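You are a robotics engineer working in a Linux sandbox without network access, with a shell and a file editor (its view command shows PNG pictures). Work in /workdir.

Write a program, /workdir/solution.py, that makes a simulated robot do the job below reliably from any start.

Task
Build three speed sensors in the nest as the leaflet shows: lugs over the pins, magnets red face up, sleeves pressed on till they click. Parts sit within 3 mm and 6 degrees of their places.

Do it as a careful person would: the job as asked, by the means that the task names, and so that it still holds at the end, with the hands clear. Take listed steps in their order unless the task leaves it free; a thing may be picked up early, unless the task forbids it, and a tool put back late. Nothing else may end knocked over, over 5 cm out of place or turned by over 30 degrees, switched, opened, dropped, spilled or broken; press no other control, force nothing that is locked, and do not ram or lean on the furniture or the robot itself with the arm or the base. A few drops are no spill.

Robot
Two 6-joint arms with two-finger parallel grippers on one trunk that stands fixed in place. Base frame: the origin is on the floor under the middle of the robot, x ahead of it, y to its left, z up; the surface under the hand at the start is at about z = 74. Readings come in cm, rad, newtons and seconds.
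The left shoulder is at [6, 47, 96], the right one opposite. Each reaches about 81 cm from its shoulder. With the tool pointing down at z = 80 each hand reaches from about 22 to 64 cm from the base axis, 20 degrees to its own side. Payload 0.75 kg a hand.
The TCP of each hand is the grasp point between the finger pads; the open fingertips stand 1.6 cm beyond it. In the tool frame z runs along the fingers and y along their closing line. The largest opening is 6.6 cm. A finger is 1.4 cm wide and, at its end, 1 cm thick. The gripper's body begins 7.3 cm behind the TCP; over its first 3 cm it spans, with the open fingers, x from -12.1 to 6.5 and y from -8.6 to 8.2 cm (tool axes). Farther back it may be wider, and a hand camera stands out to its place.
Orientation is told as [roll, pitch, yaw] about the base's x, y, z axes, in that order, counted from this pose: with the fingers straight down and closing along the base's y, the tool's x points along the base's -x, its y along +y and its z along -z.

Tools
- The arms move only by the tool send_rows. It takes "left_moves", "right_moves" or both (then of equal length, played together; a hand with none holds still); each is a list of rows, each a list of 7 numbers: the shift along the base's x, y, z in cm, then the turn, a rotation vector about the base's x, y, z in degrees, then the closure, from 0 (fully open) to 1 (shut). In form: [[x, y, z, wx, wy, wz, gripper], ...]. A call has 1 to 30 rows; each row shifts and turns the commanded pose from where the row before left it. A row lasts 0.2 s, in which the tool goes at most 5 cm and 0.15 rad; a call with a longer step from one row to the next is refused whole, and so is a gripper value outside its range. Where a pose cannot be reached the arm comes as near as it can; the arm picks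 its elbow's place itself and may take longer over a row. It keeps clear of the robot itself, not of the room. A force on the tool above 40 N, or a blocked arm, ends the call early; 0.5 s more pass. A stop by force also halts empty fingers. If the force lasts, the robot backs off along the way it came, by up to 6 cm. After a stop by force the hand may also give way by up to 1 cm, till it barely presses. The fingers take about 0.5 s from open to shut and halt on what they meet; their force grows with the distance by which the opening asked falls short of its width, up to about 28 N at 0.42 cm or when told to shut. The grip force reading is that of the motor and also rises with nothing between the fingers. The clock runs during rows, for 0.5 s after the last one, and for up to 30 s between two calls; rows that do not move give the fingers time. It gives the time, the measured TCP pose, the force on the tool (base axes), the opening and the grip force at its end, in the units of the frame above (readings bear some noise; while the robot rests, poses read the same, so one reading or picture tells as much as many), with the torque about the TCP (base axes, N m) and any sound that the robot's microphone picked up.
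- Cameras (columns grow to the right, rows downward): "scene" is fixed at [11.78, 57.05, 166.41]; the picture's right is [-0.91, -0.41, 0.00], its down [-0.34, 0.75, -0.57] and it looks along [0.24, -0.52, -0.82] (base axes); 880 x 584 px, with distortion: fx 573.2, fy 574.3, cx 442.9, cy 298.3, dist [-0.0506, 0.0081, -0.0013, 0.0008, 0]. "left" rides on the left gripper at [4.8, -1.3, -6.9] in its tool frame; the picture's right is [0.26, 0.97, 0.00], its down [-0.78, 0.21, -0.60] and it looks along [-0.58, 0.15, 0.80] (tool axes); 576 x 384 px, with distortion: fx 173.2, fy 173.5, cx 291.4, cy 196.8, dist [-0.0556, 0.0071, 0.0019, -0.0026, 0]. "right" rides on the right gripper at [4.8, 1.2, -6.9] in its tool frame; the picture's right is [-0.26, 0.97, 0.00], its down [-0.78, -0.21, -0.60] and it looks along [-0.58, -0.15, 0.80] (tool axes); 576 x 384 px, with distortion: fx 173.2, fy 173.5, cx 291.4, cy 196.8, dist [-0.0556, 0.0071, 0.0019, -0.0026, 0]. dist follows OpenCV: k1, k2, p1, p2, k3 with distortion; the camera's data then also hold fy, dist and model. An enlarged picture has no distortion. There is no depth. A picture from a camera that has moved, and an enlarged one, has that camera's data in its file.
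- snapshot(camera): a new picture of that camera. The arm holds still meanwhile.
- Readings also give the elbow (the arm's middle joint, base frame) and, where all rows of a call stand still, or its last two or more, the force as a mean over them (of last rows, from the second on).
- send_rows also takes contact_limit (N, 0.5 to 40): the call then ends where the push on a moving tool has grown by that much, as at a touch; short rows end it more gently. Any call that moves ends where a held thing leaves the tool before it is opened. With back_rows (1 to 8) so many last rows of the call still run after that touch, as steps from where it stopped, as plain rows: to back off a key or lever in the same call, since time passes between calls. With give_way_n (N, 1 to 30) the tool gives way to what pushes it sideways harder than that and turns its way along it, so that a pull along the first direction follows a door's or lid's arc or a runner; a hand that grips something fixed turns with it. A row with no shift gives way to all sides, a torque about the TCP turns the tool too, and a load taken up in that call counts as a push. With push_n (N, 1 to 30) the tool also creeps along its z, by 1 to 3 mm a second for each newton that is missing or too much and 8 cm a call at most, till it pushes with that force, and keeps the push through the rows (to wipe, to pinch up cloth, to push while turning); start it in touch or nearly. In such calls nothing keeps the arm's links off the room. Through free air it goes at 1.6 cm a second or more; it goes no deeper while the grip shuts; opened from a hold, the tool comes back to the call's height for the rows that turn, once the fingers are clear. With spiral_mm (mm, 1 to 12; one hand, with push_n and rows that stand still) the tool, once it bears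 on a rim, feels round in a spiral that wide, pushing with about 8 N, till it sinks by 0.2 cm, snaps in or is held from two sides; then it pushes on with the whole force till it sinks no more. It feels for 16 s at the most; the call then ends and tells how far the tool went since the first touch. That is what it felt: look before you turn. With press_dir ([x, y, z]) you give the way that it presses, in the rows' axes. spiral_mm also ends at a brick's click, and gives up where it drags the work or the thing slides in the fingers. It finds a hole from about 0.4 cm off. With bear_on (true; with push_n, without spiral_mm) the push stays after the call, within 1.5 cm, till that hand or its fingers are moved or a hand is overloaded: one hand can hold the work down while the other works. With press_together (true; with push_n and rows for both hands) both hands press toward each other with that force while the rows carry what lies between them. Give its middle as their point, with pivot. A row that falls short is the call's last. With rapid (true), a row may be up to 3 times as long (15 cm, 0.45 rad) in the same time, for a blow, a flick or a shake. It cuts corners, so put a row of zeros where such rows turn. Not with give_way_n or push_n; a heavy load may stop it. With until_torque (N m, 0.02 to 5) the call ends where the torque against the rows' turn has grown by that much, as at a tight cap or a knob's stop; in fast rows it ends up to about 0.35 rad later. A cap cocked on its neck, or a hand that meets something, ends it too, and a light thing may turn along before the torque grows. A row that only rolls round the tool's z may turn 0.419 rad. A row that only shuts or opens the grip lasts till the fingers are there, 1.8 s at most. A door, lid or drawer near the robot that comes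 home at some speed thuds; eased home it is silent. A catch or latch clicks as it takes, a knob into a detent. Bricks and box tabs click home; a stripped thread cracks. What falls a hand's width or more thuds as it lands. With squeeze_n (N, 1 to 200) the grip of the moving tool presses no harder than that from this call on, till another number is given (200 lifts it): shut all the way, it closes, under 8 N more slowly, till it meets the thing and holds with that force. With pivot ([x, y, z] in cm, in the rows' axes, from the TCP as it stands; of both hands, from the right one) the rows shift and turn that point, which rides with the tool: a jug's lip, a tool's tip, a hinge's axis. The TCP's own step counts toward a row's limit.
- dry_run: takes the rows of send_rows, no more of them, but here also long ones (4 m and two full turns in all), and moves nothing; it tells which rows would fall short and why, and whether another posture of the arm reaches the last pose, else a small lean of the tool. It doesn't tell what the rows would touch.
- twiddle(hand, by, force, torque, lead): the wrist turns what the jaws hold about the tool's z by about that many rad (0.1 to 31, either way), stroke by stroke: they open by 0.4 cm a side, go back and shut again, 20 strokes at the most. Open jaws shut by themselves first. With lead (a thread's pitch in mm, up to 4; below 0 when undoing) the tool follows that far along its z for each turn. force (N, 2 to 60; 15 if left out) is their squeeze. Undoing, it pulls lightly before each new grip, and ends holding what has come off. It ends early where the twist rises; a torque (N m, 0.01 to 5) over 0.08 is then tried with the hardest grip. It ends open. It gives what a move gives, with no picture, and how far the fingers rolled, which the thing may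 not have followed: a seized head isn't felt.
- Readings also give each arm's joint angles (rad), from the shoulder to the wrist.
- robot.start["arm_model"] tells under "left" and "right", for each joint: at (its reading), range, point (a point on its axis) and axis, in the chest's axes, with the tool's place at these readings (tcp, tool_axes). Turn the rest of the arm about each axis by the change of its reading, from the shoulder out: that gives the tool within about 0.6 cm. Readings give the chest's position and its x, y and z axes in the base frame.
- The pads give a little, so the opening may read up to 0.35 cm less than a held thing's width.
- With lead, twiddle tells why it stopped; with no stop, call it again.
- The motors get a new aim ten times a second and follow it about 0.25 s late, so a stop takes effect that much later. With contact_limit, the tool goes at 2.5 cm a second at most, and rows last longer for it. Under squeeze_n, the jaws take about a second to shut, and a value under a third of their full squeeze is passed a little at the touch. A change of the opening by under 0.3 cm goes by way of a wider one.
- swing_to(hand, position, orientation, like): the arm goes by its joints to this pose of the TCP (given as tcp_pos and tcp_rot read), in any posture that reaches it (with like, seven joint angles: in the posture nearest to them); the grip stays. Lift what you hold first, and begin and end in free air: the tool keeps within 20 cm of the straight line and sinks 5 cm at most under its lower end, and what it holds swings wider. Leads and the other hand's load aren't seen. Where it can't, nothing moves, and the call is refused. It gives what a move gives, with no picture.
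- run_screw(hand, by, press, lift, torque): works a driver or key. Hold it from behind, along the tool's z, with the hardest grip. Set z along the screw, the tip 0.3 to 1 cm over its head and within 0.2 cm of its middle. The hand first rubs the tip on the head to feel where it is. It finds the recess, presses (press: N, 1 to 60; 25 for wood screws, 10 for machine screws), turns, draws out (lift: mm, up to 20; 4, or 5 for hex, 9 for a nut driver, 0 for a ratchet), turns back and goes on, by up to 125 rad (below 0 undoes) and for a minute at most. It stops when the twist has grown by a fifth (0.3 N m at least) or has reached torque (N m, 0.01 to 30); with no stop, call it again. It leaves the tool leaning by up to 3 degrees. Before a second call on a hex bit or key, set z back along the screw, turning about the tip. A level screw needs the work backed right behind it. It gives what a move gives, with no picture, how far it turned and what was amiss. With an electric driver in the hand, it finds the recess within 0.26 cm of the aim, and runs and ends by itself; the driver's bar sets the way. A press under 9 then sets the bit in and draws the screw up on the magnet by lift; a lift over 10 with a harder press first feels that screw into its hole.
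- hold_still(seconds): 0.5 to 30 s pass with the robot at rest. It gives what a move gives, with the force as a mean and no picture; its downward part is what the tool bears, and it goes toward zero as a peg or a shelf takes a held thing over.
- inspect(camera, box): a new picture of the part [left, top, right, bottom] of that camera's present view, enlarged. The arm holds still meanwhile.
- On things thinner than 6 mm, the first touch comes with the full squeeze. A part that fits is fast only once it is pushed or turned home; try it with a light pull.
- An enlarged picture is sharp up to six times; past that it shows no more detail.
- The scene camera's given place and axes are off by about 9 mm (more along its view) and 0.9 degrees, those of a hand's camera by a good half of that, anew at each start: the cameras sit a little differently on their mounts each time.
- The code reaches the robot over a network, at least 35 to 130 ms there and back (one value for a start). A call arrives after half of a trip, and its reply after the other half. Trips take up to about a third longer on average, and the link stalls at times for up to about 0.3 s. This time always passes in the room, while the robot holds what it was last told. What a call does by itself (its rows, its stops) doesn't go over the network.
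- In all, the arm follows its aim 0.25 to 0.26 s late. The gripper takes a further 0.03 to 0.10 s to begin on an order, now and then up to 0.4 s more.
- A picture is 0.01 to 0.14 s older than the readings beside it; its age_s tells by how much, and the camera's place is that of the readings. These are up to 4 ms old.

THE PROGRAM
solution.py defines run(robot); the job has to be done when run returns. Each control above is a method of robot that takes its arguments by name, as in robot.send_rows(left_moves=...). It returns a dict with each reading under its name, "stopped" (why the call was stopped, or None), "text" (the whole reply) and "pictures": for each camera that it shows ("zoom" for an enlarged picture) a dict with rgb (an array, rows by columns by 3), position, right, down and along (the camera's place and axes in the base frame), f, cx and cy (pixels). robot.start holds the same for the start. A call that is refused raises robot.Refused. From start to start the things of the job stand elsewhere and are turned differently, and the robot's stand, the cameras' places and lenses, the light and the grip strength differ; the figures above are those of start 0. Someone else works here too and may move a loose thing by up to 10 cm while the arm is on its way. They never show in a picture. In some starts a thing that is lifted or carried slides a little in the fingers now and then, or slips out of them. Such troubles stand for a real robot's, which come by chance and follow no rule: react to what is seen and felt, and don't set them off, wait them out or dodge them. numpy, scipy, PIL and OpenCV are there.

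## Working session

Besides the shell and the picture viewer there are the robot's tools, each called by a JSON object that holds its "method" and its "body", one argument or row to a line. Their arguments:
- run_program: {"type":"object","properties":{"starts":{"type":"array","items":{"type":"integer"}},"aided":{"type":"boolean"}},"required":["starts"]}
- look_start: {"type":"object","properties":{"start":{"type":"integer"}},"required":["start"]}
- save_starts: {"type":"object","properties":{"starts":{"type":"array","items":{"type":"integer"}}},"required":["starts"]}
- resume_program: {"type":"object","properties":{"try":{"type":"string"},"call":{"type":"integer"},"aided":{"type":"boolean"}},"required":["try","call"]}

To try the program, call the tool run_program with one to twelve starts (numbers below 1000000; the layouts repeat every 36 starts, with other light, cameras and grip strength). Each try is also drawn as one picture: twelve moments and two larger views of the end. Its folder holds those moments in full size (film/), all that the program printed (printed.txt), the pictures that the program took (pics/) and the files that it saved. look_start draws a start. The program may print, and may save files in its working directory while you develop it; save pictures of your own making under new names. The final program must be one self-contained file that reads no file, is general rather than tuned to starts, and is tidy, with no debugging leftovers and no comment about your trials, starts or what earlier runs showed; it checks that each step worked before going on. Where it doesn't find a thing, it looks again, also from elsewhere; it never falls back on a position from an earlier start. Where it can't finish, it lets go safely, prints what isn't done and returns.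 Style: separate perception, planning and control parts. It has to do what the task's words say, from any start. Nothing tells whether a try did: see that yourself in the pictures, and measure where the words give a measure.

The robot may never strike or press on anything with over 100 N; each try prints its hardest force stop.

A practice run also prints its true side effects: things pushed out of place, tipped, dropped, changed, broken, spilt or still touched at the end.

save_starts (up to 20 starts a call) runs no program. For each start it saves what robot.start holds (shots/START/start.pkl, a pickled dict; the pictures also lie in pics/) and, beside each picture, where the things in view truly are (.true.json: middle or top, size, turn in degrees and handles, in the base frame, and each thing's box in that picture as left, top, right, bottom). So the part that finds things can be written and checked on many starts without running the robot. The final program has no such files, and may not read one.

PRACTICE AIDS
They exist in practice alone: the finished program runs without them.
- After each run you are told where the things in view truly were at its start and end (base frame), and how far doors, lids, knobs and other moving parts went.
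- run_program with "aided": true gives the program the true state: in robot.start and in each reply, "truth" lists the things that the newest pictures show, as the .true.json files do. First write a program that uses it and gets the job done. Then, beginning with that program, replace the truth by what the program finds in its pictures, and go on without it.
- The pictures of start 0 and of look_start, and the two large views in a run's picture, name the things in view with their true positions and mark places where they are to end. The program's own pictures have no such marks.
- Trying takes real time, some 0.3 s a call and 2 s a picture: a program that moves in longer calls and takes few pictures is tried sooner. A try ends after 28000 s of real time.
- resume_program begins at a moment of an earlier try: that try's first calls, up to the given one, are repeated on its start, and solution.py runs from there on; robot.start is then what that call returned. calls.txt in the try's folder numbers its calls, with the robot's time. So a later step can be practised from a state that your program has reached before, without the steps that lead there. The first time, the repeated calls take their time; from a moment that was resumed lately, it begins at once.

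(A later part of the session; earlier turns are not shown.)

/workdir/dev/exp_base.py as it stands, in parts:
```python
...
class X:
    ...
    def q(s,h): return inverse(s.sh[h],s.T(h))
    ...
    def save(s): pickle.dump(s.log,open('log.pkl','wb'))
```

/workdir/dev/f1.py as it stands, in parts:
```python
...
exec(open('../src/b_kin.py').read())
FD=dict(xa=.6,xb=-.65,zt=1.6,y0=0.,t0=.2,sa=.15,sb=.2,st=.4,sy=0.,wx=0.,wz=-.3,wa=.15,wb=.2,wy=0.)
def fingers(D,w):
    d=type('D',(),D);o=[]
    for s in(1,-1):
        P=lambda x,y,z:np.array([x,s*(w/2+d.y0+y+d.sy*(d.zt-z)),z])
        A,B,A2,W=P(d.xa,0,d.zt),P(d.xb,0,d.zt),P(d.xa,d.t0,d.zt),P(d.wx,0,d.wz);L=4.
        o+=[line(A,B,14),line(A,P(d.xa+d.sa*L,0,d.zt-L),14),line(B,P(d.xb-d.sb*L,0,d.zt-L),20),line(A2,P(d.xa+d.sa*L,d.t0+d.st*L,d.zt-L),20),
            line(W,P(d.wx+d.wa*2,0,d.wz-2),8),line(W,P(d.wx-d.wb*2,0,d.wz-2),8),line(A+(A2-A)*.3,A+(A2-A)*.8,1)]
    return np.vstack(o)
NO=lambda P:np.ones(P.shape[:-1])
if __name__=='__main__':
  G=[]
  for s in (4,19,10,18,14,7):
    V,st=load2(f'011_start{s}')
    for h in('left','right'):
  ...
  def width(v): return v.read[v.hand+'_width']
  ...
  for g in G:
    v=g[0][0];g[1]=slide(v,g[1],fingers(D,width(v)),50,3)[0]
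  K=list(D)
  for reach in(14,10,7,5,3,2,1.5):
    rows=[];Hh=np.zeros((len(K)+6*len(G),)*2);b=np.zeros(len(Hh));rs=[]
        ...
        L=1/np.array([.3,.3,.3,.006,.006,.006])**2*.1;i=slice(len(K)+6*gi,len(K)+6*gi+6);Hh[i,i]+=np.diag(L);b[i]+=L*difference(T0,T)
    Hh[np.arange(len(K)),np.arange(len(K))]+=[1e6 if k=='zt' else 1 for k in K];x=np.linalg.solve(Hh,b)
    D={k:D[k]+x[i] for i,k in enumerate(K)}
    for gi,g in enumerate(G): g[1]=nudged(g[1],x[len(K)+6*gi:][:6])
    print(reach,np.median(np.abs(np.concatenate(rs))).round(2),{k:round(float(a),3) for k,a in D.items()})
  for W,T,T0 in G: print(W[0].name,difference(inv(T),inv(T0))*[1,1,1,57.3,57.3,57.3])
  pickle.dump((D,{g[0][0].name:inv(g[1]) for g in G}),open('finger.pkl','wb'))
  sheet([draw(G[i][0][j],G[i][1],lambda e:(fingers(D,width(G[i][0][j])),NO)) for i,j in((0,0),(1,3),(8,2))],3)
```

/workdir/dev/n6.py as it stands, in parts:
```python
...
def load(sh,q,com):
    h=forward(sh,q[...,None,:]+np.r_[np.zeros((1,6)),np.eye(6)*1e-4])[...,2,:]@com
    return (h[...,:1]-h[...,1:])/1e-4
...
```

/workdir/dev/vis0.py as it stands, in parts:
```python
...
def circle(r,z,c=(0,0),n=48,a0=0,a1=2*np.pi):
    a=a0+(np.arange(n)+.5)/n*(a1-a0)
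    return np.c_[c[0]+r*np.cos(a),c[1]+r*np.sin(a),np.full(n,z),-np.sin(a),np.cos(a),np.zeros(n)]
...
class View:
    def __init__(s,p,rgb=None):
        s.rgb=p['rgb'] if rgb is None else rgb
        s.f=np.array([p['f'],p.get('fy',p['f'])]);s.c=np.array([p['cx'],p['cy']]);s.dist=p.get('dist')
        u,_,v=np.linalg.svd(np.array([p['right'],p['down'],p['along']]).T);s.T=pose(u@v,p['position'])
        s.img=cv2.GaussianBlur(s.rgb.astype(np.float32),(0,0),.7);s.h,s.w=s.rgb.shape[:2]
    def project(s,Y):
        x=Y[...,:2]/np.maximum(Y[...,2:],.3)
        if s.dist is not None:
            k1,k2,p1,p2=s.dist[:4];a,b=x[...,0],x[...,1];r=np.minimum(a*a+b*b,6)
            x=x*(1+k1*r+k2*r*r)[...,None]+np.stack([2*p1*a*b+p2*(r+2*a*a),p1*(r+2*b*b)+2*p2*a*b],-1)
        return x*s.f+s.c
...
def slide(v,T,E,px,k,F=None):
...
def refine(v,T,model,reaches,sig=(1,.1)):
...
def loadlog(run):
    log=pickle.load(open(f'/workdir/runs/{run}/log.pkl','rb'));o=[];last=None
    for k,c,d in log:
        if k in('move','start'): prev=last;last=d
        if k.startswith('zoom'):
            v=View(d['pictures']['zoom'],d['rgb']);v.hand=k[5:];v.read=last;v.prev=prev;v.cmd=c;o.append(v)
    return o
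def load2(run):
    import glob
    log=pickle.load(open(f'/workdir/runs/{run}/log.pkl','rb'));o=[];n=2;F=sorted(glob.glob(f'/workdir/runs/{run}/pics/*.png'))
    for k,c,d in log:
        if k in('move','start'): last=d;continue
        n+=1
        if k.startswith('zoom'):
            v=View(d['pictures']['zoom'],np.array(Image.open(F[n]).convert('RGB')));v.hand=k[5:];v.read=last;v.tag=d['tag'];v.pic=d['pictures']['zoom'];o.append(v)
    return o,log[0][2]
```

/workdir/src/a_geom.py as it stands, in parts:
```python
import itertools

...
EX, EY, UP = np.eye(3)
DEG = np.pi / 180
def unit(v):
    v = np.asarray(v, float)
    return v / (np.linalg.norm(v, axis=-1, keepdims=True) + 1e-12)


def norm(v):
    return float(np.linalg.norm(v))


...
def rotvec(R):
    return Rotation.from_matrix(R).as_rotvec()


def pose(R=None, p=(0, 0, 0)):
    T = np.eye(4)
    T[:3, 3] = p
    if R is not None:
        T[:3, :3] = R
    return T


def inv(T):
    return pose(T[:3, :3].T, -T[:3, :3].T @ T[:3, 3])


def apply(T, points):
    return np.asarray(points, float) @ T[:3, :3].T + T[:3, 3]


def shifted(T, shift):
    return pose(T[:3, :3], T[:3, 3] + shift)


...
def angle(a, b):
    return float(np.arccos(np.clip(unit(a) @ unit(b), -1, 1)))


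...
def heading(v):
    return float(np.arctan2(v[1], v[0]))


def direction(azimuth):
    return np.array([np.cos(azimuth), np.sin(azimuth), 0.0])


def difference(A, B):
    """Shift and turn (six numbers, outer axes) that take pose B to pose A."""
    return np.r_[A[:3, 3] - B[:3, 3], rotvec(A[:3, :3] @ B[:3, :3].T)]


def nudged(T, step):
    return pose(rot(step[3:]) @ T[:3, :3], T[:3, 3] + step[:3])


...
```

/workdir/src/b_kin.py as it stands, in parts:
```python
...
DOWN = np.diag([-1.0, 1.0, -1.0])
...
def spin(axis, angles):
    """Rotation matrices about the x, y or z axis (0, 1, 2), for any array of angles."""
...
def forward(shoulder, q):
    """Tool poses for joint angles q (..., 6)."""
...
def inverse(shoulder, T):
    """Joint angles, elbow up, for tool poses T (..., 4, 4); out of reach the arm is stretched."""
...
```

View /tmp/m.png

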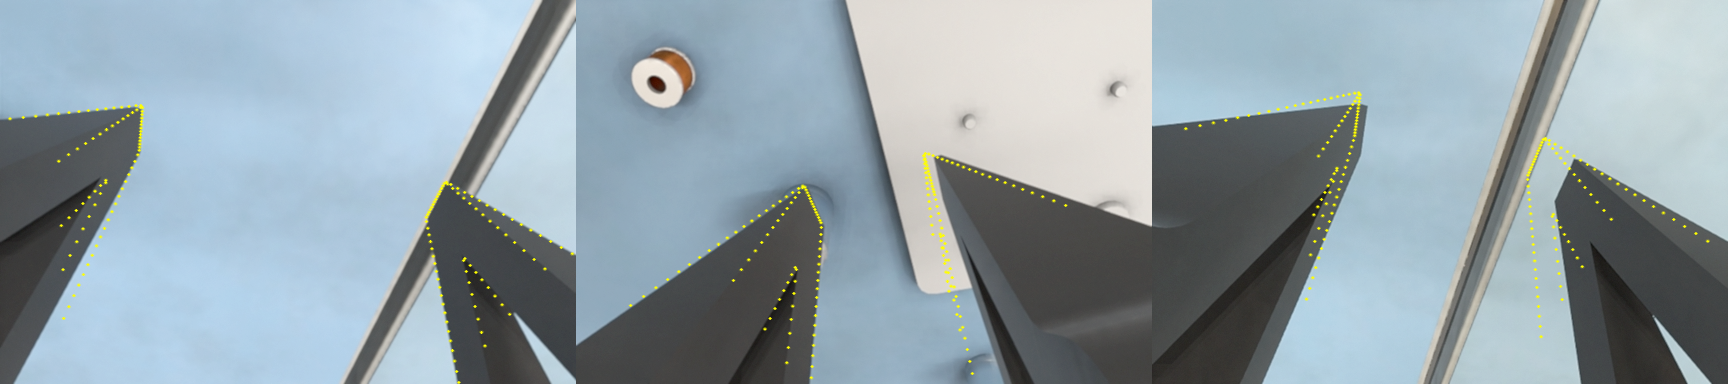

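```bash
cd /workdir/dev; export OMP_NUM_THREADS=1; cat > f0.py <<'E'
from f1 import *
V,st=load2('011_start14');v=[v for v in V if v.tag=='finger'][0];h='left'
H=pose(Rotation.from_euler('xyz',st[h+'_tcp_rot']).as_matrix()@DOWN,st[h+'_tcp_pos']);T0=inv(inv(H)@View(dict(st['pictures'][h],rgb=v.rgb)).T)
obs=[(6.61,-1,dict(A=(212,131),B=(209,208),A2=(201,128),W=(139,246)),dict(o=(0,134),a=(0,196),b=(0,573),wa=(0,324),wb=(0,470))),
(6.61,1,dict(A=(726,262),B=(692,322),A2=(733,263),W=(761,386)),dict(o=(864,329),a=(864,357),b=(750,576),wa=(864,481),wb=(811,576))),
(2.59,-1,dict(A=(380,174),B=(366,247),A2=(369,170),W=(337,291)),dict(o=(0,232),a=(205,360),b=(246,576))),
(2.59,1,dict(A=(584,226),B=(556,295),W=(600,350)),dict(o=(864,386),a=(864,497),b=(584,576),wa=(762,576),wb=(629,576)))]
K=[k for k in FD if k not in('zt','wy')]
def res(x):
    d=type('D',(),dict(FD,**dict(zip(K,x[6:]))));T=nudged(T0,x[:6]);r=[]
    for w,s,pts,lines in obs:
        P=lambda x,y,z:v.project(apply(T,[x,s*(w/2+d.y0+y+d.sy*(d.zt-z)),z]));L=2
        Q=dict(A=P(d.xa,0,d.zt),B=P(d.xb,0,d.zt),A2=P(d.xa,d.t0,d.zt),W=P(d.wx,0,d.wz))
        Ls=dict(a=(Q['A'],P(d.xa+d.sa*L,0,d.zt-L)),b=(Q['B'],P(d.xb-d.sb*L,0,d.zt-L)),o=(Q['A2'],P(d.xa+d.sa*L,d.t0+d.st*L,d.zt-L)),wa=(Q['W'],P(d.wx+d.wa*2,0,d.wz-2)),wb=(Q['W'],P(d.wx-d.wb*2,0,d.wz-2)))
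        for k,u in pts.items(): r+=list(Q[k]-np.array(u)/1.5)
        for k,u in lines.items(): a,b=Ls[k];t=unit(b-a);e=np.array(u)/1.5-a;r.append(t[0]*e[1]-t[1]*e[0])
    return np.r_[r,x[:3]/.3,x[3:6]/.01]
s=least_squares(res,np.r_[np.zeros(6),[FD[k] for k in K]]);print(s.fun.round(1),s.x[:6]);print({k:round(float(a),3) for k,a in zip(K,s.x[6:])})
E
python3 f0.py
```

```text
[ 0.5  0.4 -0.1  1.1  0.4  0.5  0.5  0.2  0.8  0.1 -0.7 -0.  -0.   0.3 -0.7 -0.2  1.   1.6  0.1  0.2  0.1 -0.2  0.6 -1.1 -0.4  0.4 -0.  -0.2 -0.5 -0.3  0.4  0.7 -1.3
 -0.5 -0.4  1.2 -1.6 -0.5 -0.8  0.3 -2.3 -0.  -0.1 -0.3  0.8 -0.3  0.2 -0.6 -0.3  1.  -1.4 -0.7  0.8  0.1] [-0.094  0.287 -0.431 -0.007  0.008  0.001]
{'xa': 1.462, 'xb': 0.44, 'y0': 0.028, 't0': 0.129, 'sa': 0.188, 'sb': 0.366, 'st': 0.347, 'sy': 0.1, 'wx': 0.808, 'wz': -0.201, 'wa': 0.19, 'wb': 0.379}
```

```bash
cd /workdir/dev; export OMP_NUM_THREADS=1; python3 - <<'E'
s=open('f1.py').read()
s=s.replace("FD=dict(xa=.6,xb=-.65,zt=1.6,y0=0.,t0=.2,sa=.15,sb=.2,st=.4,sy=0.,wx=0.,wz=-.3,wa=.15,wb=.2,wy=0.)","FD={'xa': 1.462, 'xb': 0.44, 'y0': 0.028, 't0': 0.129, 'sa': 0.188, 'sb': 0.366, 'st': 0.347, 'sy': 0.1, 'wx': 0.808, 'wz': -0.201, 'wa': 0.19, 'wb': 0.379,'zt':1.6}")
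s=s.replace("    v=g[0][0];g[1]=slide(v,g[1],fingers(D,width(v)),50,3)[0]","""    v=g[0][0];E=fingers(D,width(v));C=[]
    for dz in np.arange(-1.6,1.3,.3):
        T=slide(v,shifted(g[1],[0,0,dz]),E,70,4)[0];T,m=refine(v,T,lambda e:(E,NO),[16,10,6,4,2],(1,.05));C.append((m['score'],T))
    sc,g[1]=max(C,key=lambda c:c[0]);print(round(sc,2),end=' ')""").replace("for reach in(14,10,7,5,3,2,1.5)","for reach in(8,6,5,4,3,3,2,2,1.5)").replace("1e6 if k=='zt' else 1",".01")
s=s.replace("    print(reach,","    if reach<2: print(reach,")
open('f1.py','w').write(s)
E
python3 f1.py
```

```text
0.86 0.92 0.84 0.96 0.94 0.92 0.85 0.58 0.96 0.93 0.94 0.95 1.5 0.18 {'xa': 0.862, 'xb': -0.137, 'y0': -0.003, 't0': 0.173, 'sa': 0.186, 'sb': 0.367, 'st': 0.348, 'sy': 0.099, 'wx': 0.227, 'wz': -0.296, 'wa': 0.188, 'wb': 0.37, 'zt': 1.493}
(4, 'left') [ 0.084  0.287 -0.429  0.16   0.37   0.263]
(4, 'right') [0.052 0.046 0.283 0.238 0.672 0.3  ]
(19, 'left') [ 0.115  0.038  0.269  0.495  0.703 -0.221]
(19, 'right') [-0.169  0.099 -0.702 -0.585  0.506 -0.029]
(10, 'left') [-0.117  0.283  0.026 -0.451  0.373 -0.184]
(10, 'right') [ 0.02  -0.595  0.532 -0.17   0.296 -0.075]
(18, 'left') [ 0.322  0.077 -0.433  0.361  0.609 -0.104]
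(18, 'right') [ 0.237  0.811 -0.037 -1.372  0.163  0.606]
(14, 'left') [-0.653  0.159  0.438  0.345  0.224  0.09 ]
(14, 'right') [-0.046  0.147 -0.275  0.011 -0.043  0.162]
(7, 'left') [-0.101 -0.153 -0.71   0.003  0.071  0.57 ]
(7, 'right') [-0.27   0.018  0.63  -0.235  0.158  0.455]
```

View /tmp/m.png

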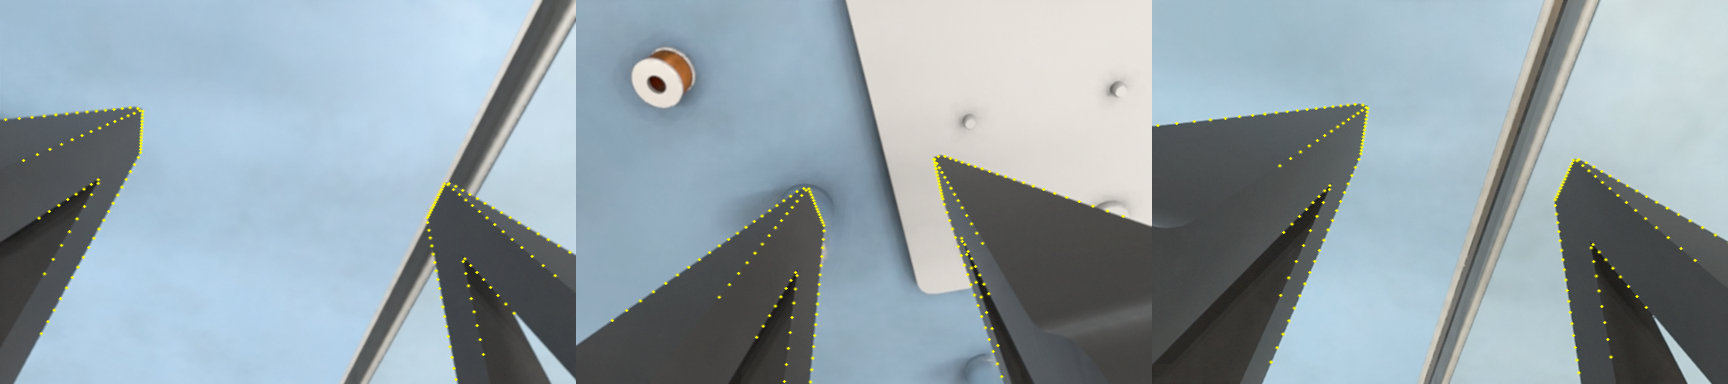

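```bash
cd /workdir; cat > src/c_solid.py <<'E'


# ======================================================================================
# SHAPES: how things look (edges, colours) and what room they take (bodies)
# ======================================================================================

def arc(radius, z, count, centre=(0, 0), start=0.0, end=2 * np.pi):
    """Edge points with their tangents (n x 6) on a level circle."""
    a = start + (np.arange(count) + 0.5) / count * (end - start)
    return np.c_[centre[0] + radius * np.cos(a), centre[1] + radius * np.sin(a), np.full(count, z),
                 -np.sin(a), np.cos(a), np.zeros(count)]


def line(a, b, count):
    a, b = np.asarray(a, float), np.asarray(b, float)
    share = (np.arange(count)[:, None] + 0.5) / count
    return np.c_[a + share * (b - a), np.tile(unit(b - a), (count, 1))]


def rectangle(hx, hy, corner, z, step, centre=(0, 0)):
    """The straight edges of a level rectangle with rounded corners."""
    x, y = hx - corner, hy - corner
    nx, ny = (max(2, round(2 * half / step)) for half in (x, y))
    sides = [line([s * hx, -y, z], [s * hx, y, z], ny) for s in (1, -1)]
    sides += [line([-x, s * hy, z], [x, s * hy, z], nx) for s in (1, -1)]
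    return np.vstack(sides) + [*centre, 0, 0, 0, 0]


def teardrop(radius, small, length, z):
    """The outline round a circle and a smaller one that lies `length` along -x."""
    a = np.pi - np.arccos((radius - small) / length)
    flanks = [line(radius * direction(s * a) + [0, 0, z], small * direction(s * a) + [-length, 0, z], 10)
              for s in (1, -1)]
    return np.vstack([arc(radius, z, 28, (0, 0), -a, a), arc(small, z, 10, (-length, 0), a, 2 * np.pi - a),
                      *flanks])


def tube(radius, low, high, bore=0.0, centre=(0, 0)):
    return (*centre, radius, radius, radius, low, high, bore or -1e3)


def block(hx, hy, low, high, corner=0.0, centre=(0, 0)):
    return (*centre, hx, hy, corner, low, high, -1e3)


class Solid:
    """A rigid thing in its own frame.

    creases: edges fixed on it; walls: (radius, low, high, x) of cylinders, whose outline moves
    with the eye; bodies: tubes and blocks; marks: points on it, by colour; skin: how deep an
    edge may lie in the bodies and still show.
    """
    SIGHT_STEPS = np.cumsum(np.linspace(0.06, 0.5, 20))

    def __init__(self, creases, bodies, walls=(), marks=None, skin=0.03):
        self.creases, self.walls, self.skin = np.vstack(creases), walls, skin
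        self.bodies = np.array(bodies, np.float32)
        self.marks = {name: np.vstack(points)[:, :3] for name, points in (marks or {}).items()}
        low = (self.bodies[:, [0, 1, 5]] - self.bodies[:, [2, 3, 5]] * [1, 1, 0]).min(0)
        high = (self.bodies[:, [0, 1, 6]] + self.bodies[:, [2, 3, 6]] * [1, 1, 0]).max(0)
        self.middle, self.half = (low + high) / 2, (high - low) / 2
        self.radius = float(np.linalg.norm(self.creases[:, :3] - self.middle, axis=1).max())

    def distance(self, points):
        """Signed distance of points from the surface."""
        cx, cy, hx, hy, corner, low, high, bore = self.bodies.T
        p = np.asarray(points, np.float32)[..., None]
        x, y, z = p[..., 0, :] - cx, p[..., 1, :] - cy, p[..., 2, :]
        a, b = np.abs(x) - (hx - corner), np.abs(y) - (hy - corner)
        side = np.sqrt(np.maximum(a, 0) ** 2 + np.maximum(b, 0) ** 2) + np.minimum(np.maximum(a, b), 0)
        side, end = np.maximum(side - corner, bore - np.sqrt(x * x + y * y)), np.maximum(low - z, z - high)
        outside = np.sqrt(np.maximum(side, 0) ** 2 + np.maximum(end, 0) ** 2)
        return (outside + np.minimum(np.maximum(side, end), 0)).min(-1)

    def shows(self, points, eye):
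        rays = points[:, None] + unit(eye - points)[:, None] * self.SIGHT_STEPS[:, None]
        return self.distance(rays).min(1) > -self.skin

    def all_edges(self, eye):
        edges = [self.creases]
        for radius, low, high, x in self.walls:
            sight = eye[:2] - [x, 0]
            spread = np.arccos(min(radius / (norm(sight) + 1e-9), 1))
            for side in (1, -1):
                foot = x * EX + radius * direction(heading(sight) + side * spread)
                edges.append(line(foot + low * UP, foot + high * UP, max(3, round(6 * (high - low)))))
        return np.vstack(edges)

    def edges(self, eye, every=1):
        """The edges that an eye sees."""
        edges = self.all_edges(eye)[::every]
        return edges[self.shows(edges[:, :3], eye)]

    def behind(self, other, height):
        """The same solid, partly hidden by another one that stands at `height` on its axis."""
        both = copy.copy(self)
        both.bodies = np.vstack([self.bodies, other.bodies + np.float32([0, 0, 0, 0, 0, height, height, 0])])
        return both
E
sed -i 's/^import itertools$/import copy\nimport itertools/' src/a_geom.py
cat > src/e_vision.py <<'E'


# ======================================================================================
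# PERCEPTION: pictures and the fitting of shapes to them
# ======================================================================================

def ramp(x, zero, one):
    return np.clip((x - zero) / (one - zero), 0, 1)


def colour_shares(rgb, bright):
    """How well pixels match each named colour, from 0 to 1; `bright` is the picture's level."""
    r, g, b = np.moveaxis(np.log(rgb + 8), -1, 0)
    warm, yellow, level = r - g, g - b, rgb.max(-1) / bright
    blue = ramp(b - r, 0.06, 0.2)
    plain = ramp(np.abs(warm) + np.abs(yellow), 0.6, 0.4)
    return {"red": ramp(warm, 0.4, 0.65) * ramp(yellow, 0.45, 0.3),
            "copper": ramp(warm, 0.3, 0.45) * ramp(yellow, 0.3, 0.45),
            "green": ramp(warm, -0.3, -0.5) * ramp(yellow, 0.1, 0.3),
            "brass": ramp(warm, 0.45, 0.35) * ramp(warm, -0.15, -0.05) * ramp(yellow, 0.25, 0.45),
            "dark": ramp(level, 0.62, 0.45) * ramp(b - r, 0.36, 0.22) * plain,
            "pale": ramp(level, 0.45, 0.6) * (1 - blue) * plain,
            "blue": blue * ramp(yellow, 0.05, -0.02)}


def sample(image, u, cubic=False):
    """Values of an image at pixel places u (rows x columns x 2)."""
    return cv2.remap(image, u.astype(np.float32), None, cv2.INTER_CUBIC if cubic else cv2.INTER_LINEAR,
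                     borderMode=cv2.BORDER_REPLICATE)


class View:
    """An enlarged picture, with the camera's pose T and the fingers that stand in its way."""

    def __init__(self, picture, T, fingers=()):
        self.image = cv2.GaussianBlur(np.asarray(picture["rgb"], np.float32), (0, 0), 0.7)
        self.bright = float(np.percentile(self.image[::8, ::8].max(-1), 70)) + 1
        self.f, self.centre = picture["f"], np.array([picture["cx"], picture["cy"]])
        self.size = np.array(self.image.shape[1::-1])
        self.T, self.fingers = T, fingers

    @property
    def eye(self):
        return self.T[:3, 3]

    def local(self, points):
        return (points - self.eye) @ self.T[:3, :3]

    def pixels(self, local):
        return self.f * local[..., :2] / np.maximum(local[..., 2:], 0.3) + self.centre

    def scale(self, point):
        """Pixels per cm at a point."""
        return self.f / max(self.local(point)[2], 1.0)

    def sees(self, local):
        """Which points, in the camera's frame, lie in the picture and not behind a finger."""
        u = self.pixels(local)
        return (u > 3).all(-1) & (u < self.size - 4).all(-1) & (local[..., 2] > 1) \
            & ~behind_hulls(local, self.fingers)

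    def find_edges(self, u, normal, reach):
        """Distance along the normals to the likeliest edge near each pixel, and its contrast."""
        steps = np.arange(-reach - 1.5, reach + 1.6, 0.5)
        across = u[:, None] + normal[:, None] * steps[:, None]
        along = normal[:, None, ::-1] * [1, -1]
        profile = sum(sample(self.image, across + k * along, True) for k in (-1, 0, 1)) / 3
        slope = np.linalg.norm(profile[:, 2:] - profile[:, :-2], axis=2)
        peak = (slope[:, 1:-1] >= slope[:, 2:]) & (slope[:, 1:-1] > slope[:, :-2])
        gain = 200 / (profile.mean((1, 2)) + 70)
        merit = peak * np.minimum(slope[:, 1:-1] * gain[:, None], 20)
        merit *= np.exp(-0.5 * (steps[2:-2] / (0.6 * reach)) ** 2)
        best, rows = merit.argmax(1), np.arange(len(u))
        a, b, c = (slope[rows, best + k] for k in range(3))
        place = steps[best + 2] + 0.25 * np.clip((a - c) / (a - 2 * b + c - 1e-6), -1, 1)
        return place, b * gain * (merit.max(1) > 0)

    def match(self, solid, T, drift, reach):
        """Gaps between the solid's edges and the picture's: gap, weight, and the gap's derivatives."""
        edges = solid.edges(apply(inv(T), self.eye))
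        points = apply(T, edges[:, :3])
        keep = self.sees(self.local(points))
        if keep.sum() < 4:
            return np.zeros(0), np.zeros(0), np.zeros((0, 6)), np.zeros((0, 2))
        points, tangents = points[keep], edges[keep, 3:] @ T[:3, :3].T
        local = self.local(points)
        u = self.pixels(local)
        normal = unit(self.pixels(self.local(points + 0.01 * tangents)) - u)[:, ::-1] * [-1, 1]
        gap, contrast = self.find_edges(u + drift, normal, reach)
        pull = np.c_[normal, -(normal * local[:, :2]).sum(1) / local[:, 2]] * self.f / local[:, 2:]
        pull = pull @ self.T[:3, :3].T
        lever = points - apply(T, solid.middle)
        return gap, ramp(contrast, 2, 10), np.c_[pull, np.cross(lever, pull)], normal

    def colours(self, solid, T):
        """For each colour of the solid, how well its marks in sight match."""
        found = {}
        for name, marks in solid.marks.items():
            local = self.local(apply(T, marks[solid.shows(marks, apply(inv(T), self.eye))]))
            local = local[self.sees(local)]
            if len(local):
                found[name] = colour_shares(sample(self.image, self.pixels(local)[None])[0], self.bright)[name]
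        return found


def behind_hulls(points, hulls):
    """Whether the way from the origin to each point crosses a convex hull (rows n, d: n.x <= d)."""
    hidden = np.zeros(points.shape[:-1], bool)
    for hull in hulls:
        rate = points @ hull[:, :3].T + 1e-9
        share = hull[:, 3] / rate
        hidden |= np.where(rate < 0, share, 0).max(-1) < np.where(rate > 0, share, 1).min(-1).clip(None, 1)
    return hidden


@dataclass
class Fit:
    """A pose of a solid, with the shares of its edges and of its colours that the pictures bear out."""
    T: np.ndarray
    edges: float = 0.0
    colour: float = 0.0
    count: int = 0

    @property
    def merit(self):
        return self.edges * (0.25 + 0.75 * self.colour)


def refine(views, solid, T, reaches, spread=(1.0, 0.2), slack=0.06):
    """Moves a solid till its edges lie on those of the pictures.

    reaches: how far to look for edges, in pixels, round by round; spread: how far (cm, rad) the
    first pose may be off; slack: how far (cm) the pictures may disagree among themselves.
    """
    middle = pose(None, solid.middle)
    first, drifts = T @ middle, np.zeros((len(views), 2))
    slacks = [(slack if len(views) > 1 else 1e-4) * view.scale(first[:3, 3]) for view in views]
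    stiffness = 1 / np.r_[np.repeat(spread, 6 // len(spread)), np.repeat(slacks, 2)] ** 2
    for reach in reaches:
        gaps, weights, rows = [], [], []
        for i, view in enumerate(views):
            gap, weight, by_pose, by_drift = view.match(solid, T, drifts[i], reach)
            row = np.zeros((len(gap), len(stiffness)))
            row[:, :6], row[:, 6 + 2 * i:8 + 2 * i] = by_pose, by_drift
            gaps.append(gap), weights.append(weight), rows.append(row)
        gap, weight, J = np.concatenate(gaps), np.concatenate(weights), np.vstack(rows)
        if len(gap) < 8:
            return Fit(T)
        back, left = np.r_[difference(first, T @ middle), -drifts.ravel()], gap
        for share in (0.6, 0.4, 0.3, 0.3):
            trust = weight / (1 + (left / max(share * reach, 0.7)) ** 2) ** 2
            step = np.linalg.solve(J.T * trust @ J + np.diag(stiffness), J.T @ (trust * gap) + stiffness * back)
            left = gap - J @ step
        T, drifts = nudged(T @ middle, step[:6]) @ inv(middle), drifts + step[6:].reshape(-1, 2)
    seen = [view.colours(solid, T) for view in views]
    groups = [np.concatenate([s[name] for s in seen if name in s]) for name in set().union(*seen)]
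    colour = sum(g.sum() for g in groups) / sum(len(g) for g in groups) if groups else 1.0
    return Fit(T, float(np.mean((np.abs(left) < 1) & (weight > 0.15))), float(colour), len(gap))


class Sheet:
    """A picture laid flat on a plane: cell by cell the edges' directions and the colours.

    The cells cover `half` = (hx, hy) cm each way from the origin of `plane`, in its x and y.
    """
    FINE = 3

    def __init__(self, view, plane, half, cell):
        self.view, self.plane, self.cell = view, plane, cell
        self.middle = np.ceil(np.asarray(half) / cell).astype(int)
        axes = [(np.arange((2 * n + 1) * self.FINE) - (n * self.FINE + 1)) * cell / self.FINE
                for n in self.middle]
        to_camera = (inv(view.T) @ plane).astype(np.float32)
        local = axes[0].astype(np.float32)[:, None, None] * to_camera[:3, 0] \
            + axes[1].astype(np.float32)[None, :, None] * to_camera[:3, 1] + to_camera[:3, 3]
        blur = 0.4 * view.scale(plane[:3, 3]) * cell / self.FINE
        image = cv2.GaussianBlur(view.image, (0, 0), blur) if blur > 0.6 else view.image
        flat = sample(image, view.pixels(local))
        self.points = apply(view.T, local[1::self.FINE, 1::self.FINE])
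        valid = view.sees(local[1::self.FINE, 1::self.FINE]).astype(np.uint8)
        self.valid = cv2.erode(valid, np.ones((3, 3), np.uint8)).astype(np.float32)
        gx, gy = cv2.Sobel(flat, -1, 0, 1) / 8, cv2.Sobel(flat, -1, 1, 0) / 8
        xx, xy, yy = ((a * b).sum(-1) for a, b in ((gx, gx), (gx, gy), (gy, gy)))
        floor = ((flat.mean(-1) + 70) / 50) ** 2
        field = self.pooled(np.dstack([yy - xx, -2 * xy]) / (xx + yy + floor)[..., None])
        field = cv2.GaussianBlur(field * self.valid[..., None], (0, 0), 0.7)
        self.field = field[..., 0] + 1j * field[..., 1]
        self.rgb = self.pooled(flat)
        self.colours = {name: share * self.valid for name, share in colour_shares(self.rgb, view.bright).items()}

    def pooled(self, image):
        return cv2.resize(image, None, fx=1 / self.FINE, fy=1 / self.FINE, interpolation=cv2.INTER_AREA)

    def cells(self, points):
        """Where points fall on the sheet, seen from the camera, in cells from its middle."""
        to_plane = inv(self.plane)
        eye, points = apply(to_plane, self.view.eye), apply(to_plane, points)
        depth = np.maximum((eye[2] - points[:, 2:]) / eye[2], 0.05)
        return (eye[:2] + (points[:, :2] - eye[:2]) / depth) / self.cell

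    def slid(self, layer, cells, weights, reach):
        """The weighted sum of a layer over some cells, for every shift of up to `reach` cells."""
        cells = np.round(cells).astype(int)
        inside = (np.abs(cells) <= self.middle - reach).all(1)
        corners = cells[inside] + self.middle - reach
        windows = np.lib.stride_tricks.sliding_window_view(layer, (2 * reach + 1,) * 2)
        return np.tensordot(weights[inside].astype(layer.dtype), windows[corners[:, 0], corners[:, 1]], 1).real

    def support(self, solid, T, reach, every):
        """How well the sheet bears out the solid at T, for every shift along the plane."""
        eye = apply(inv(T), self.view.eye)
        edges = solid.edges(eye, every)
        cells = self.cells(apply(T, edges[:, :3]))
        run = (self.cells(apply(T, edges[:, :3] + 0.01 * edges[:, 3:])) - cells) @ [1, 1j]
        total = self.slid(self.field, cells, np.exp(-2j * np.angle(run)) / max(len(edges), 20), reach)
        marks = {name: points[solid.shows(points, eye)] for name, points in solid.marks.items()}
        count = sum(len(points) for points in marks.values())
        for name, points in marks.items():
            weights = np.full(len(points), 0.3 / max(count, 1))
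            total = total + self.slid(self.colours[name], self.cells(apply(T, points)), weights, reach)
        return total


def hunt(views, solid, poses, radius, cell, keep=4, spread=(1.0, 0.2), axes=np.eye(3)):
    """The best fit of a solid near any of the poses, each slid by up to `radius` along the x and
    y of `axes`; `cell` is the coarseness of that search."""
    centre = np.mean([apply(T, solid.middle) for T in poses], 0)
    reach = int(np.ceil(radius / cell))
    half = radius + 1.4 * solid.radius + 2 * cell
    sheets = [Sheet(view, pose(axes, centre), (half, half), cell) for view in views]
    found = []
    for T in poses:
        total = sum(sheet.support(solid, T, reach, 2) for sheet in sheets)
        best = np.array(np.unravel_index(total.argmax(), total.shape))
        found.append((total.max(), shifted(T, axes[:, :2] @ (best - reach) * cell)))
    found.sort(key=lambda item: -item[0])
    wide = 2.2 * cell * np.mean([view.scale(centre) for view in views])
    reaches = [max(wide * share, 2.5) for share in (1, 0.7, 0.45, 0.25)] + [2]
    fits = [refine(views, solid, T, reaches, spread) for _, T in found[:keep]]
    return max(fits, key=lambda fit: fit.merit)
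E
sed -i 's/^import itertools$/import itertools\nfrom dataclasses import dataclass/' src/a_geom.py
cat > dev/core.py <<'E'
import pickle,json,glob,time,sys
from PIL import Image
for f in sorted(glob.glob('/workdir/src/*.py')): exec(compile(open(f).read(),f,'exec'))
np.set_printoptions(precision=3,suppress=True,linewidth=170)
def sheet(ims,cols,out='/tmp/m.png'):
    h=max(i.shape[0] for i in ims);w=max(i.shape[1] for i in ims)
    W=np.zeros((h*((len(ims)+cols-1)//cols),w*cols,3),np.uint8)
    for k,i in enumerate(ims): W[k//cols*h:k//cols*h+i.shape[0],k%cols*w:k%cols*w+i.shape[1]]=i
    Image.fromarray(W).save(out)
def draw(v,solid,T,k=1,crop=None,text=None,im=None,col=(255,255,0)):
    if im is None: im=cv2.resize((255*(v.image.clip(0,255)/255.)**.7).astype(np.uint8),None,fx=k,fy=k,interpolation=cv2.INTER_CUBIC)
    L=v.local(apply(T,solid.edges(apply(inv(T),v.eye))[:,:3]))
    for u in v.pixels(L[v.sees(L)]): cv2.circle(im,tuple(np.round(((u+.5)*k-.5)*16).astype(int)),14,col,-1,cv2.LINE_AA,4)
    if crop:
        c=v.pixels(v.local(apply(T,solid.middle)))*k;im=cv2.getRectSubPix(im,(crop,crop),tuple(map(float,c)))
    if text: cv2.putText(im,text,(3,14),0,.45,(255,0,255),1)
    return im
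SH={'left':np.array([6,47.,96]),'right':np.array([6,-47.,96])}
def campose(p):
    u,_,v=np.linalg.svd(np.array([p['right'],p['down'],p['along']]).T);return pose(u@v,p['position'])
def load2(run,want=lambda t:True):
    log=pickle.load(open(f'/workdir/runs/{run}/log.pkl','rb'));o=[];n=2;F=sorted(glob.glob(f'/workdir/runs/{run}/pics/*.png'));st=log[0][2]
    M={h:inv(pose(Rotation.from_euler('xyz',st[h+'_tcp_rot']).as_matrix()@DOWN,st[h+'_tcp_pos']))@campose(st['pictures'][h]) for h in SH}
    for k,c,d in log:
        if k in('move','start'): last=d;continue
        n+=1
        if k.startswith('zoom') and want(d['tag']):
            p=d['pictures']['zoom'];h=k[5:];v=View(dict(p,rgb=np.array(Image.open(F[n]).convert('RGB'))),campose(p));v.hand=h;v.width=last[h+'_width'];v.tag=d['tag']
            v.q=inverse(SH[h],v.T@inv(M[h]));v.M=M[h];o.append(v)
    return o
E
```

```text
(no output)
```

```bash
cd /workdir/dev; export OMP_NUM_THREADS=1; cat > c1.py <<'E'
from core import *
FD,MOUNT=pickle.load(open('finger.pkl','rb'))
def nest_solid():
    cr=[rectangle(5.0,11.25,.6,0,.45,(-.8,0)),rectangle(5.48,11.7,.8,-1.55,.9,(-.8,0))];bd=[block(5,11.25,-2.3,0,.6,(-.8,0)),block(5.48,11.7,-2.3,-1.55,.8,(-.8,0))]
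    for y in(-7.5,0,7.5): cr+=[rectangle(.84,1.04,.3,0,.2,(0,y)),rectangle(.69,.89,.2,-.18,.25,(0,y)),arc(.2,.76,8,(-2.3,y))]
    cr+=[arc(.42,.07,10,(x-.8,y)) for x in(-4,4) for y in(-10.2,10.2)]
    return Solid(cr,bd,marks={'dark':[[[x,y+d,-.1] for y in(-7.5,0,7.5) for x in(-.2,.2) for d in(-.3,.3)]]},skin=.22)
NEST=nest_solid()
def load(sh,q):
    h=forward(sh,q[...,None,:]+np.r_[np.zeros((1,6)),np.eye(6)*1e-4])[...,2,:]@[-2,0,-10,1]
    return (h[...,:1]-h[...,1:])/1e-4/[30,30,30,10,10,2]
def diffs(A,B): return np.c_[A[:,:3,3]-B[:,:3,3],rotvec(A[:,:3,:3]@np.swapaxes(B[:,:3,:3],1,2))]
from scipy.optimize import least_squares
N0={4:(46.1,-8),19:(41.1,-8),10:(41.1,-13),18:(46.1,-3),14:(46.1,-13),7:(46.1,-3)}
def hulls(M,w):
    d=type('D',(),FD);o=[]
    for s in(1,-1):
        H=np.array([[0,0,1,d.zt],[0,-s,-d.sy,-w/2-d.sy*d.zt],[1,0,d.sa,d.xa+d.sa*d.zt],[-1,0,d.sb,-d.xb+d.sb*d.zt],[0,s,d.st+d.sy,w/2+d.t0+(d.st+d.sy)*d.zt],[0,0,-1,7]]);H[:,3]+=.05
        o.append(np.c_[H[:,:3]@M[:3,:3],H[:,3]-H[:,:3]@M[:3,3]])
    return o
if __name__=='__main__':
  out={}
  for s in N0:
    V=load2(f'011_start{s}',lambda t:t=='nest');t0=time.time();O={h:[] for h in SH};sc=[]
    for v in V:
        v.fingers=hulls(MOUNT[s,v.hand],v.width);v.T=forward(SH[v.hand],v.q)@MOUNT[s,v.hand]
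        f=hunt([v],NEST,[pose(spin(2,a*DEG),[*N0[s],76.3+dz]) for a in(-6,-3,0,3,6) for dz in(-1.5,0,1.5)],5,.4,3,(2,.1));sc.append(f.edges)
        if f.edges>.45: O[v.hand].append((v.q,inv(v.T)@f.T))
    print(s,round(time.time()-t0,1),np.round(sc,2))
    Q={h:np.array([o[0] for o in O[h]]) for h in SH};C={h:np.array([o[1] for o in O[h]]) for h in SH};L={h:load(SH[h],Q[h]) for h in SH}
    sig=np.r_[[.02,.01,.01,.05,.05,.05],[1e-5,.003,.003,.004,.004,.002],[.15]*3,[.005]*3]
    def res(x):
        N=pose(spin(2,x[3]*.05),np.r_[N0[s],76.3]+x[:3]*3);r=[]
        for i,h in enumerate(SH):
            p=x[4+18*i:22+18*i]*sig;P=forward(SH[h],Q[h]+p[:6]+p[6:12]*L[h])@nudged(np.eye(4),p[12:])@MOUNT[s,h]@C[h]
            r.append(diffs(P,N[None])/[.07,.07,.07,.003,.003,.002])
        return np.r_[np.vstack(r).ravel(),x]
    r=least_squares(res,np.zeros(40),max_nfev=10);x=r.x;print('   res',r.fun[:-40].reshape(-1,6).std(0),'nest',np.r_[N0[s],76.3]+x[:3]*3,x[3]*.05/DEG)
    for i,h in enumerate(SH):
        p=x[4+18*i:22+18*i]*sig;print('   ',np.round(p[:6]*1e3),np.round(p[6:12]*1e3),p[12:15].round(2),(p[15:]/DEG).round(2));out[s,h]=p
    out[s]=pose(spin(2,x[3]*.05),np.r_[N0[s],76.3]+x[:3]*3)
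  pickle.dump(out,open('calib.pkl','wb'))
E
timeout 300 python3 c1.py
```

```text
4 2.9 [0.83 0.9  0.71 0.87 0.88 0.88 0.87 0.81 0.9  0.67 0.84 0.85 0.95 0.87 0.86 0.9  0.93 0.84 0.85 0.85 0.85 0.89 0.82 0.83]
   res [0.743 0.679 0.726 0.874 1.419 1.222] nest [46.603 -8.08  76.567] -0.05931660528982446
    [-10.   1.   2.  19. -29. -19.] [-0.  0. -0. -6. -3.  0.] [ 0.04 -0.    0.02] [-0.03 -0.43 -0.01]
    [ -1.  -1.  -5.  -4.  -8. -28.] [ 0.  1. -0. -2. -2. -0.] [0.07 0.09 0.07] [ 0.13 -0.65 -0.02]
19 2.8 [0.96 0.85 0.93 0.91 0.85 0.81 0.86 0.85 0.94 0.92 0.89 0.87 0.69 0.88 0.82 0.87 0.93 0.9  0.91 0.81 0.92 0.9  0.89 0.96]
   res [0.579 0.45  0.537 0.784 1.463 0.559] nest [41.587 -7.406 76.543] 0.966586812504118
    [-7.  7. -3. 63. 25. 74.] [-0. -1. -0. -3.  0.  0.] [-0.03 -0.01  0.11] [-0.28 -0.5   0.04]
    [ 44.  11. -13. -71. -39. -58.] [ 0. -1. -2. -1.  0.  0.] [-0.09  0.01  0.1 ] [ 0.11 -0.5  -0.03]
10 2.8 [0.87 0.92 0.91 0.94 0.9  0.96 0.93 0.92 0.94 0.89 0.96 0.91 0.41 0.49 0.58 0.83 0.89 0.49 0.84 0.86 0.96 0.81 0.91 0.85]
   res [2.104 1.42  1.605 1.848 7.335 3.65 ] nest [ 41.512 -13.322  76.25 ] 0.3260109509238266
    [ 13.   8.  -1. -39.  -7.  -8.] [-0. -1. -0. -2.  1. -0.] [-0.07  0.04  0.01] [-0.11 -0.52 -0.  ]
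    [  12.   21.  -16.  -64.   15. -116.] [-0. -5. -8.  5.  7. -1.] [-0.37  0.15  0.34] [ 0.28  0.44 -0.07]
18 2.8 [0.85 0.93 0.91 0.93 0.84 0.86 0.9  0.95 0.88 0.88 0.87 0.9  0.96 0.89 0.81 0.81 0.91 0.86 0.88 0.81 0.86 0.86 0.87 0.84]
   res [0.621 0.552 0.491 0.633 1.324 0.74 ] nest [45.853 -2.809 76.48 ] -0.21902852202594073
    [-17.   4.  -0.  57.  20. -35.] [ 0.  1.  0. -1. -2.  0.] [-0.05  0.03 -0.04] [-0.02 -0.48 -0.02]
    [-15.   3.   1.  41.  22. -32.] [-0. -2. -0. -5. -0.  0.] [-0.23 -0.14  0.41] [ 1.15 -0.05 -0.02]
14 2.8 [0.94 0.85 0.89 0.92 0.87 0.96 0.9  0.96 0.89 0.9  0.92 0.95 0.81 0.94 0.84 0.94 0.74 0.88 0.86 0.88 0.92 0.91 0.78 0.86]
   res [0.392 0.474 0.636 0.565 0.89  0.531] nest [ 46.78  -12.597  76.583] 0.6536038212025307
    [  5.  -6.   2.  17.   6. -22.] [ 0.  1.  1. -3. -1.  0.] [-0.04 -0.02  0.06] [ 0.07 -0.24 -0.01]
    [ 15.  -2.   1. -10. -48. -19.] [ 0.  1. -0. -3. -3.  0.] [-0.03 -0.03  0.03] [ 0.4  -0.48 -0.01]
7 2.8 [0.88 0.95 0.92 0.96 0.91 0.86 0.9  0.97 0.91 0.87 0.85 0.94 0.86 0.95 0.84 0.89 0.87 0.75 0.75 0.92 0.85 0.87 0.91 0.87]
   res [0.724 0.345 0.972 0.725 1.258 1.025] nest [46.874 -2.704 76.477] 0.29004550589354317
    [  2.   4.   1.  18. -14. -15.] [-0.  0.  0. -4. -1. -0.] [-0.04  0.05  0.06] [-0.28 -0.45 -0.01]
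    [ 12.   2.   0. -21. -46.  23.] [-0.  0.  0. -1.  3. -0.] [-0.08  0.13  0.05] [ 0.24 -0.41  0.01]
```

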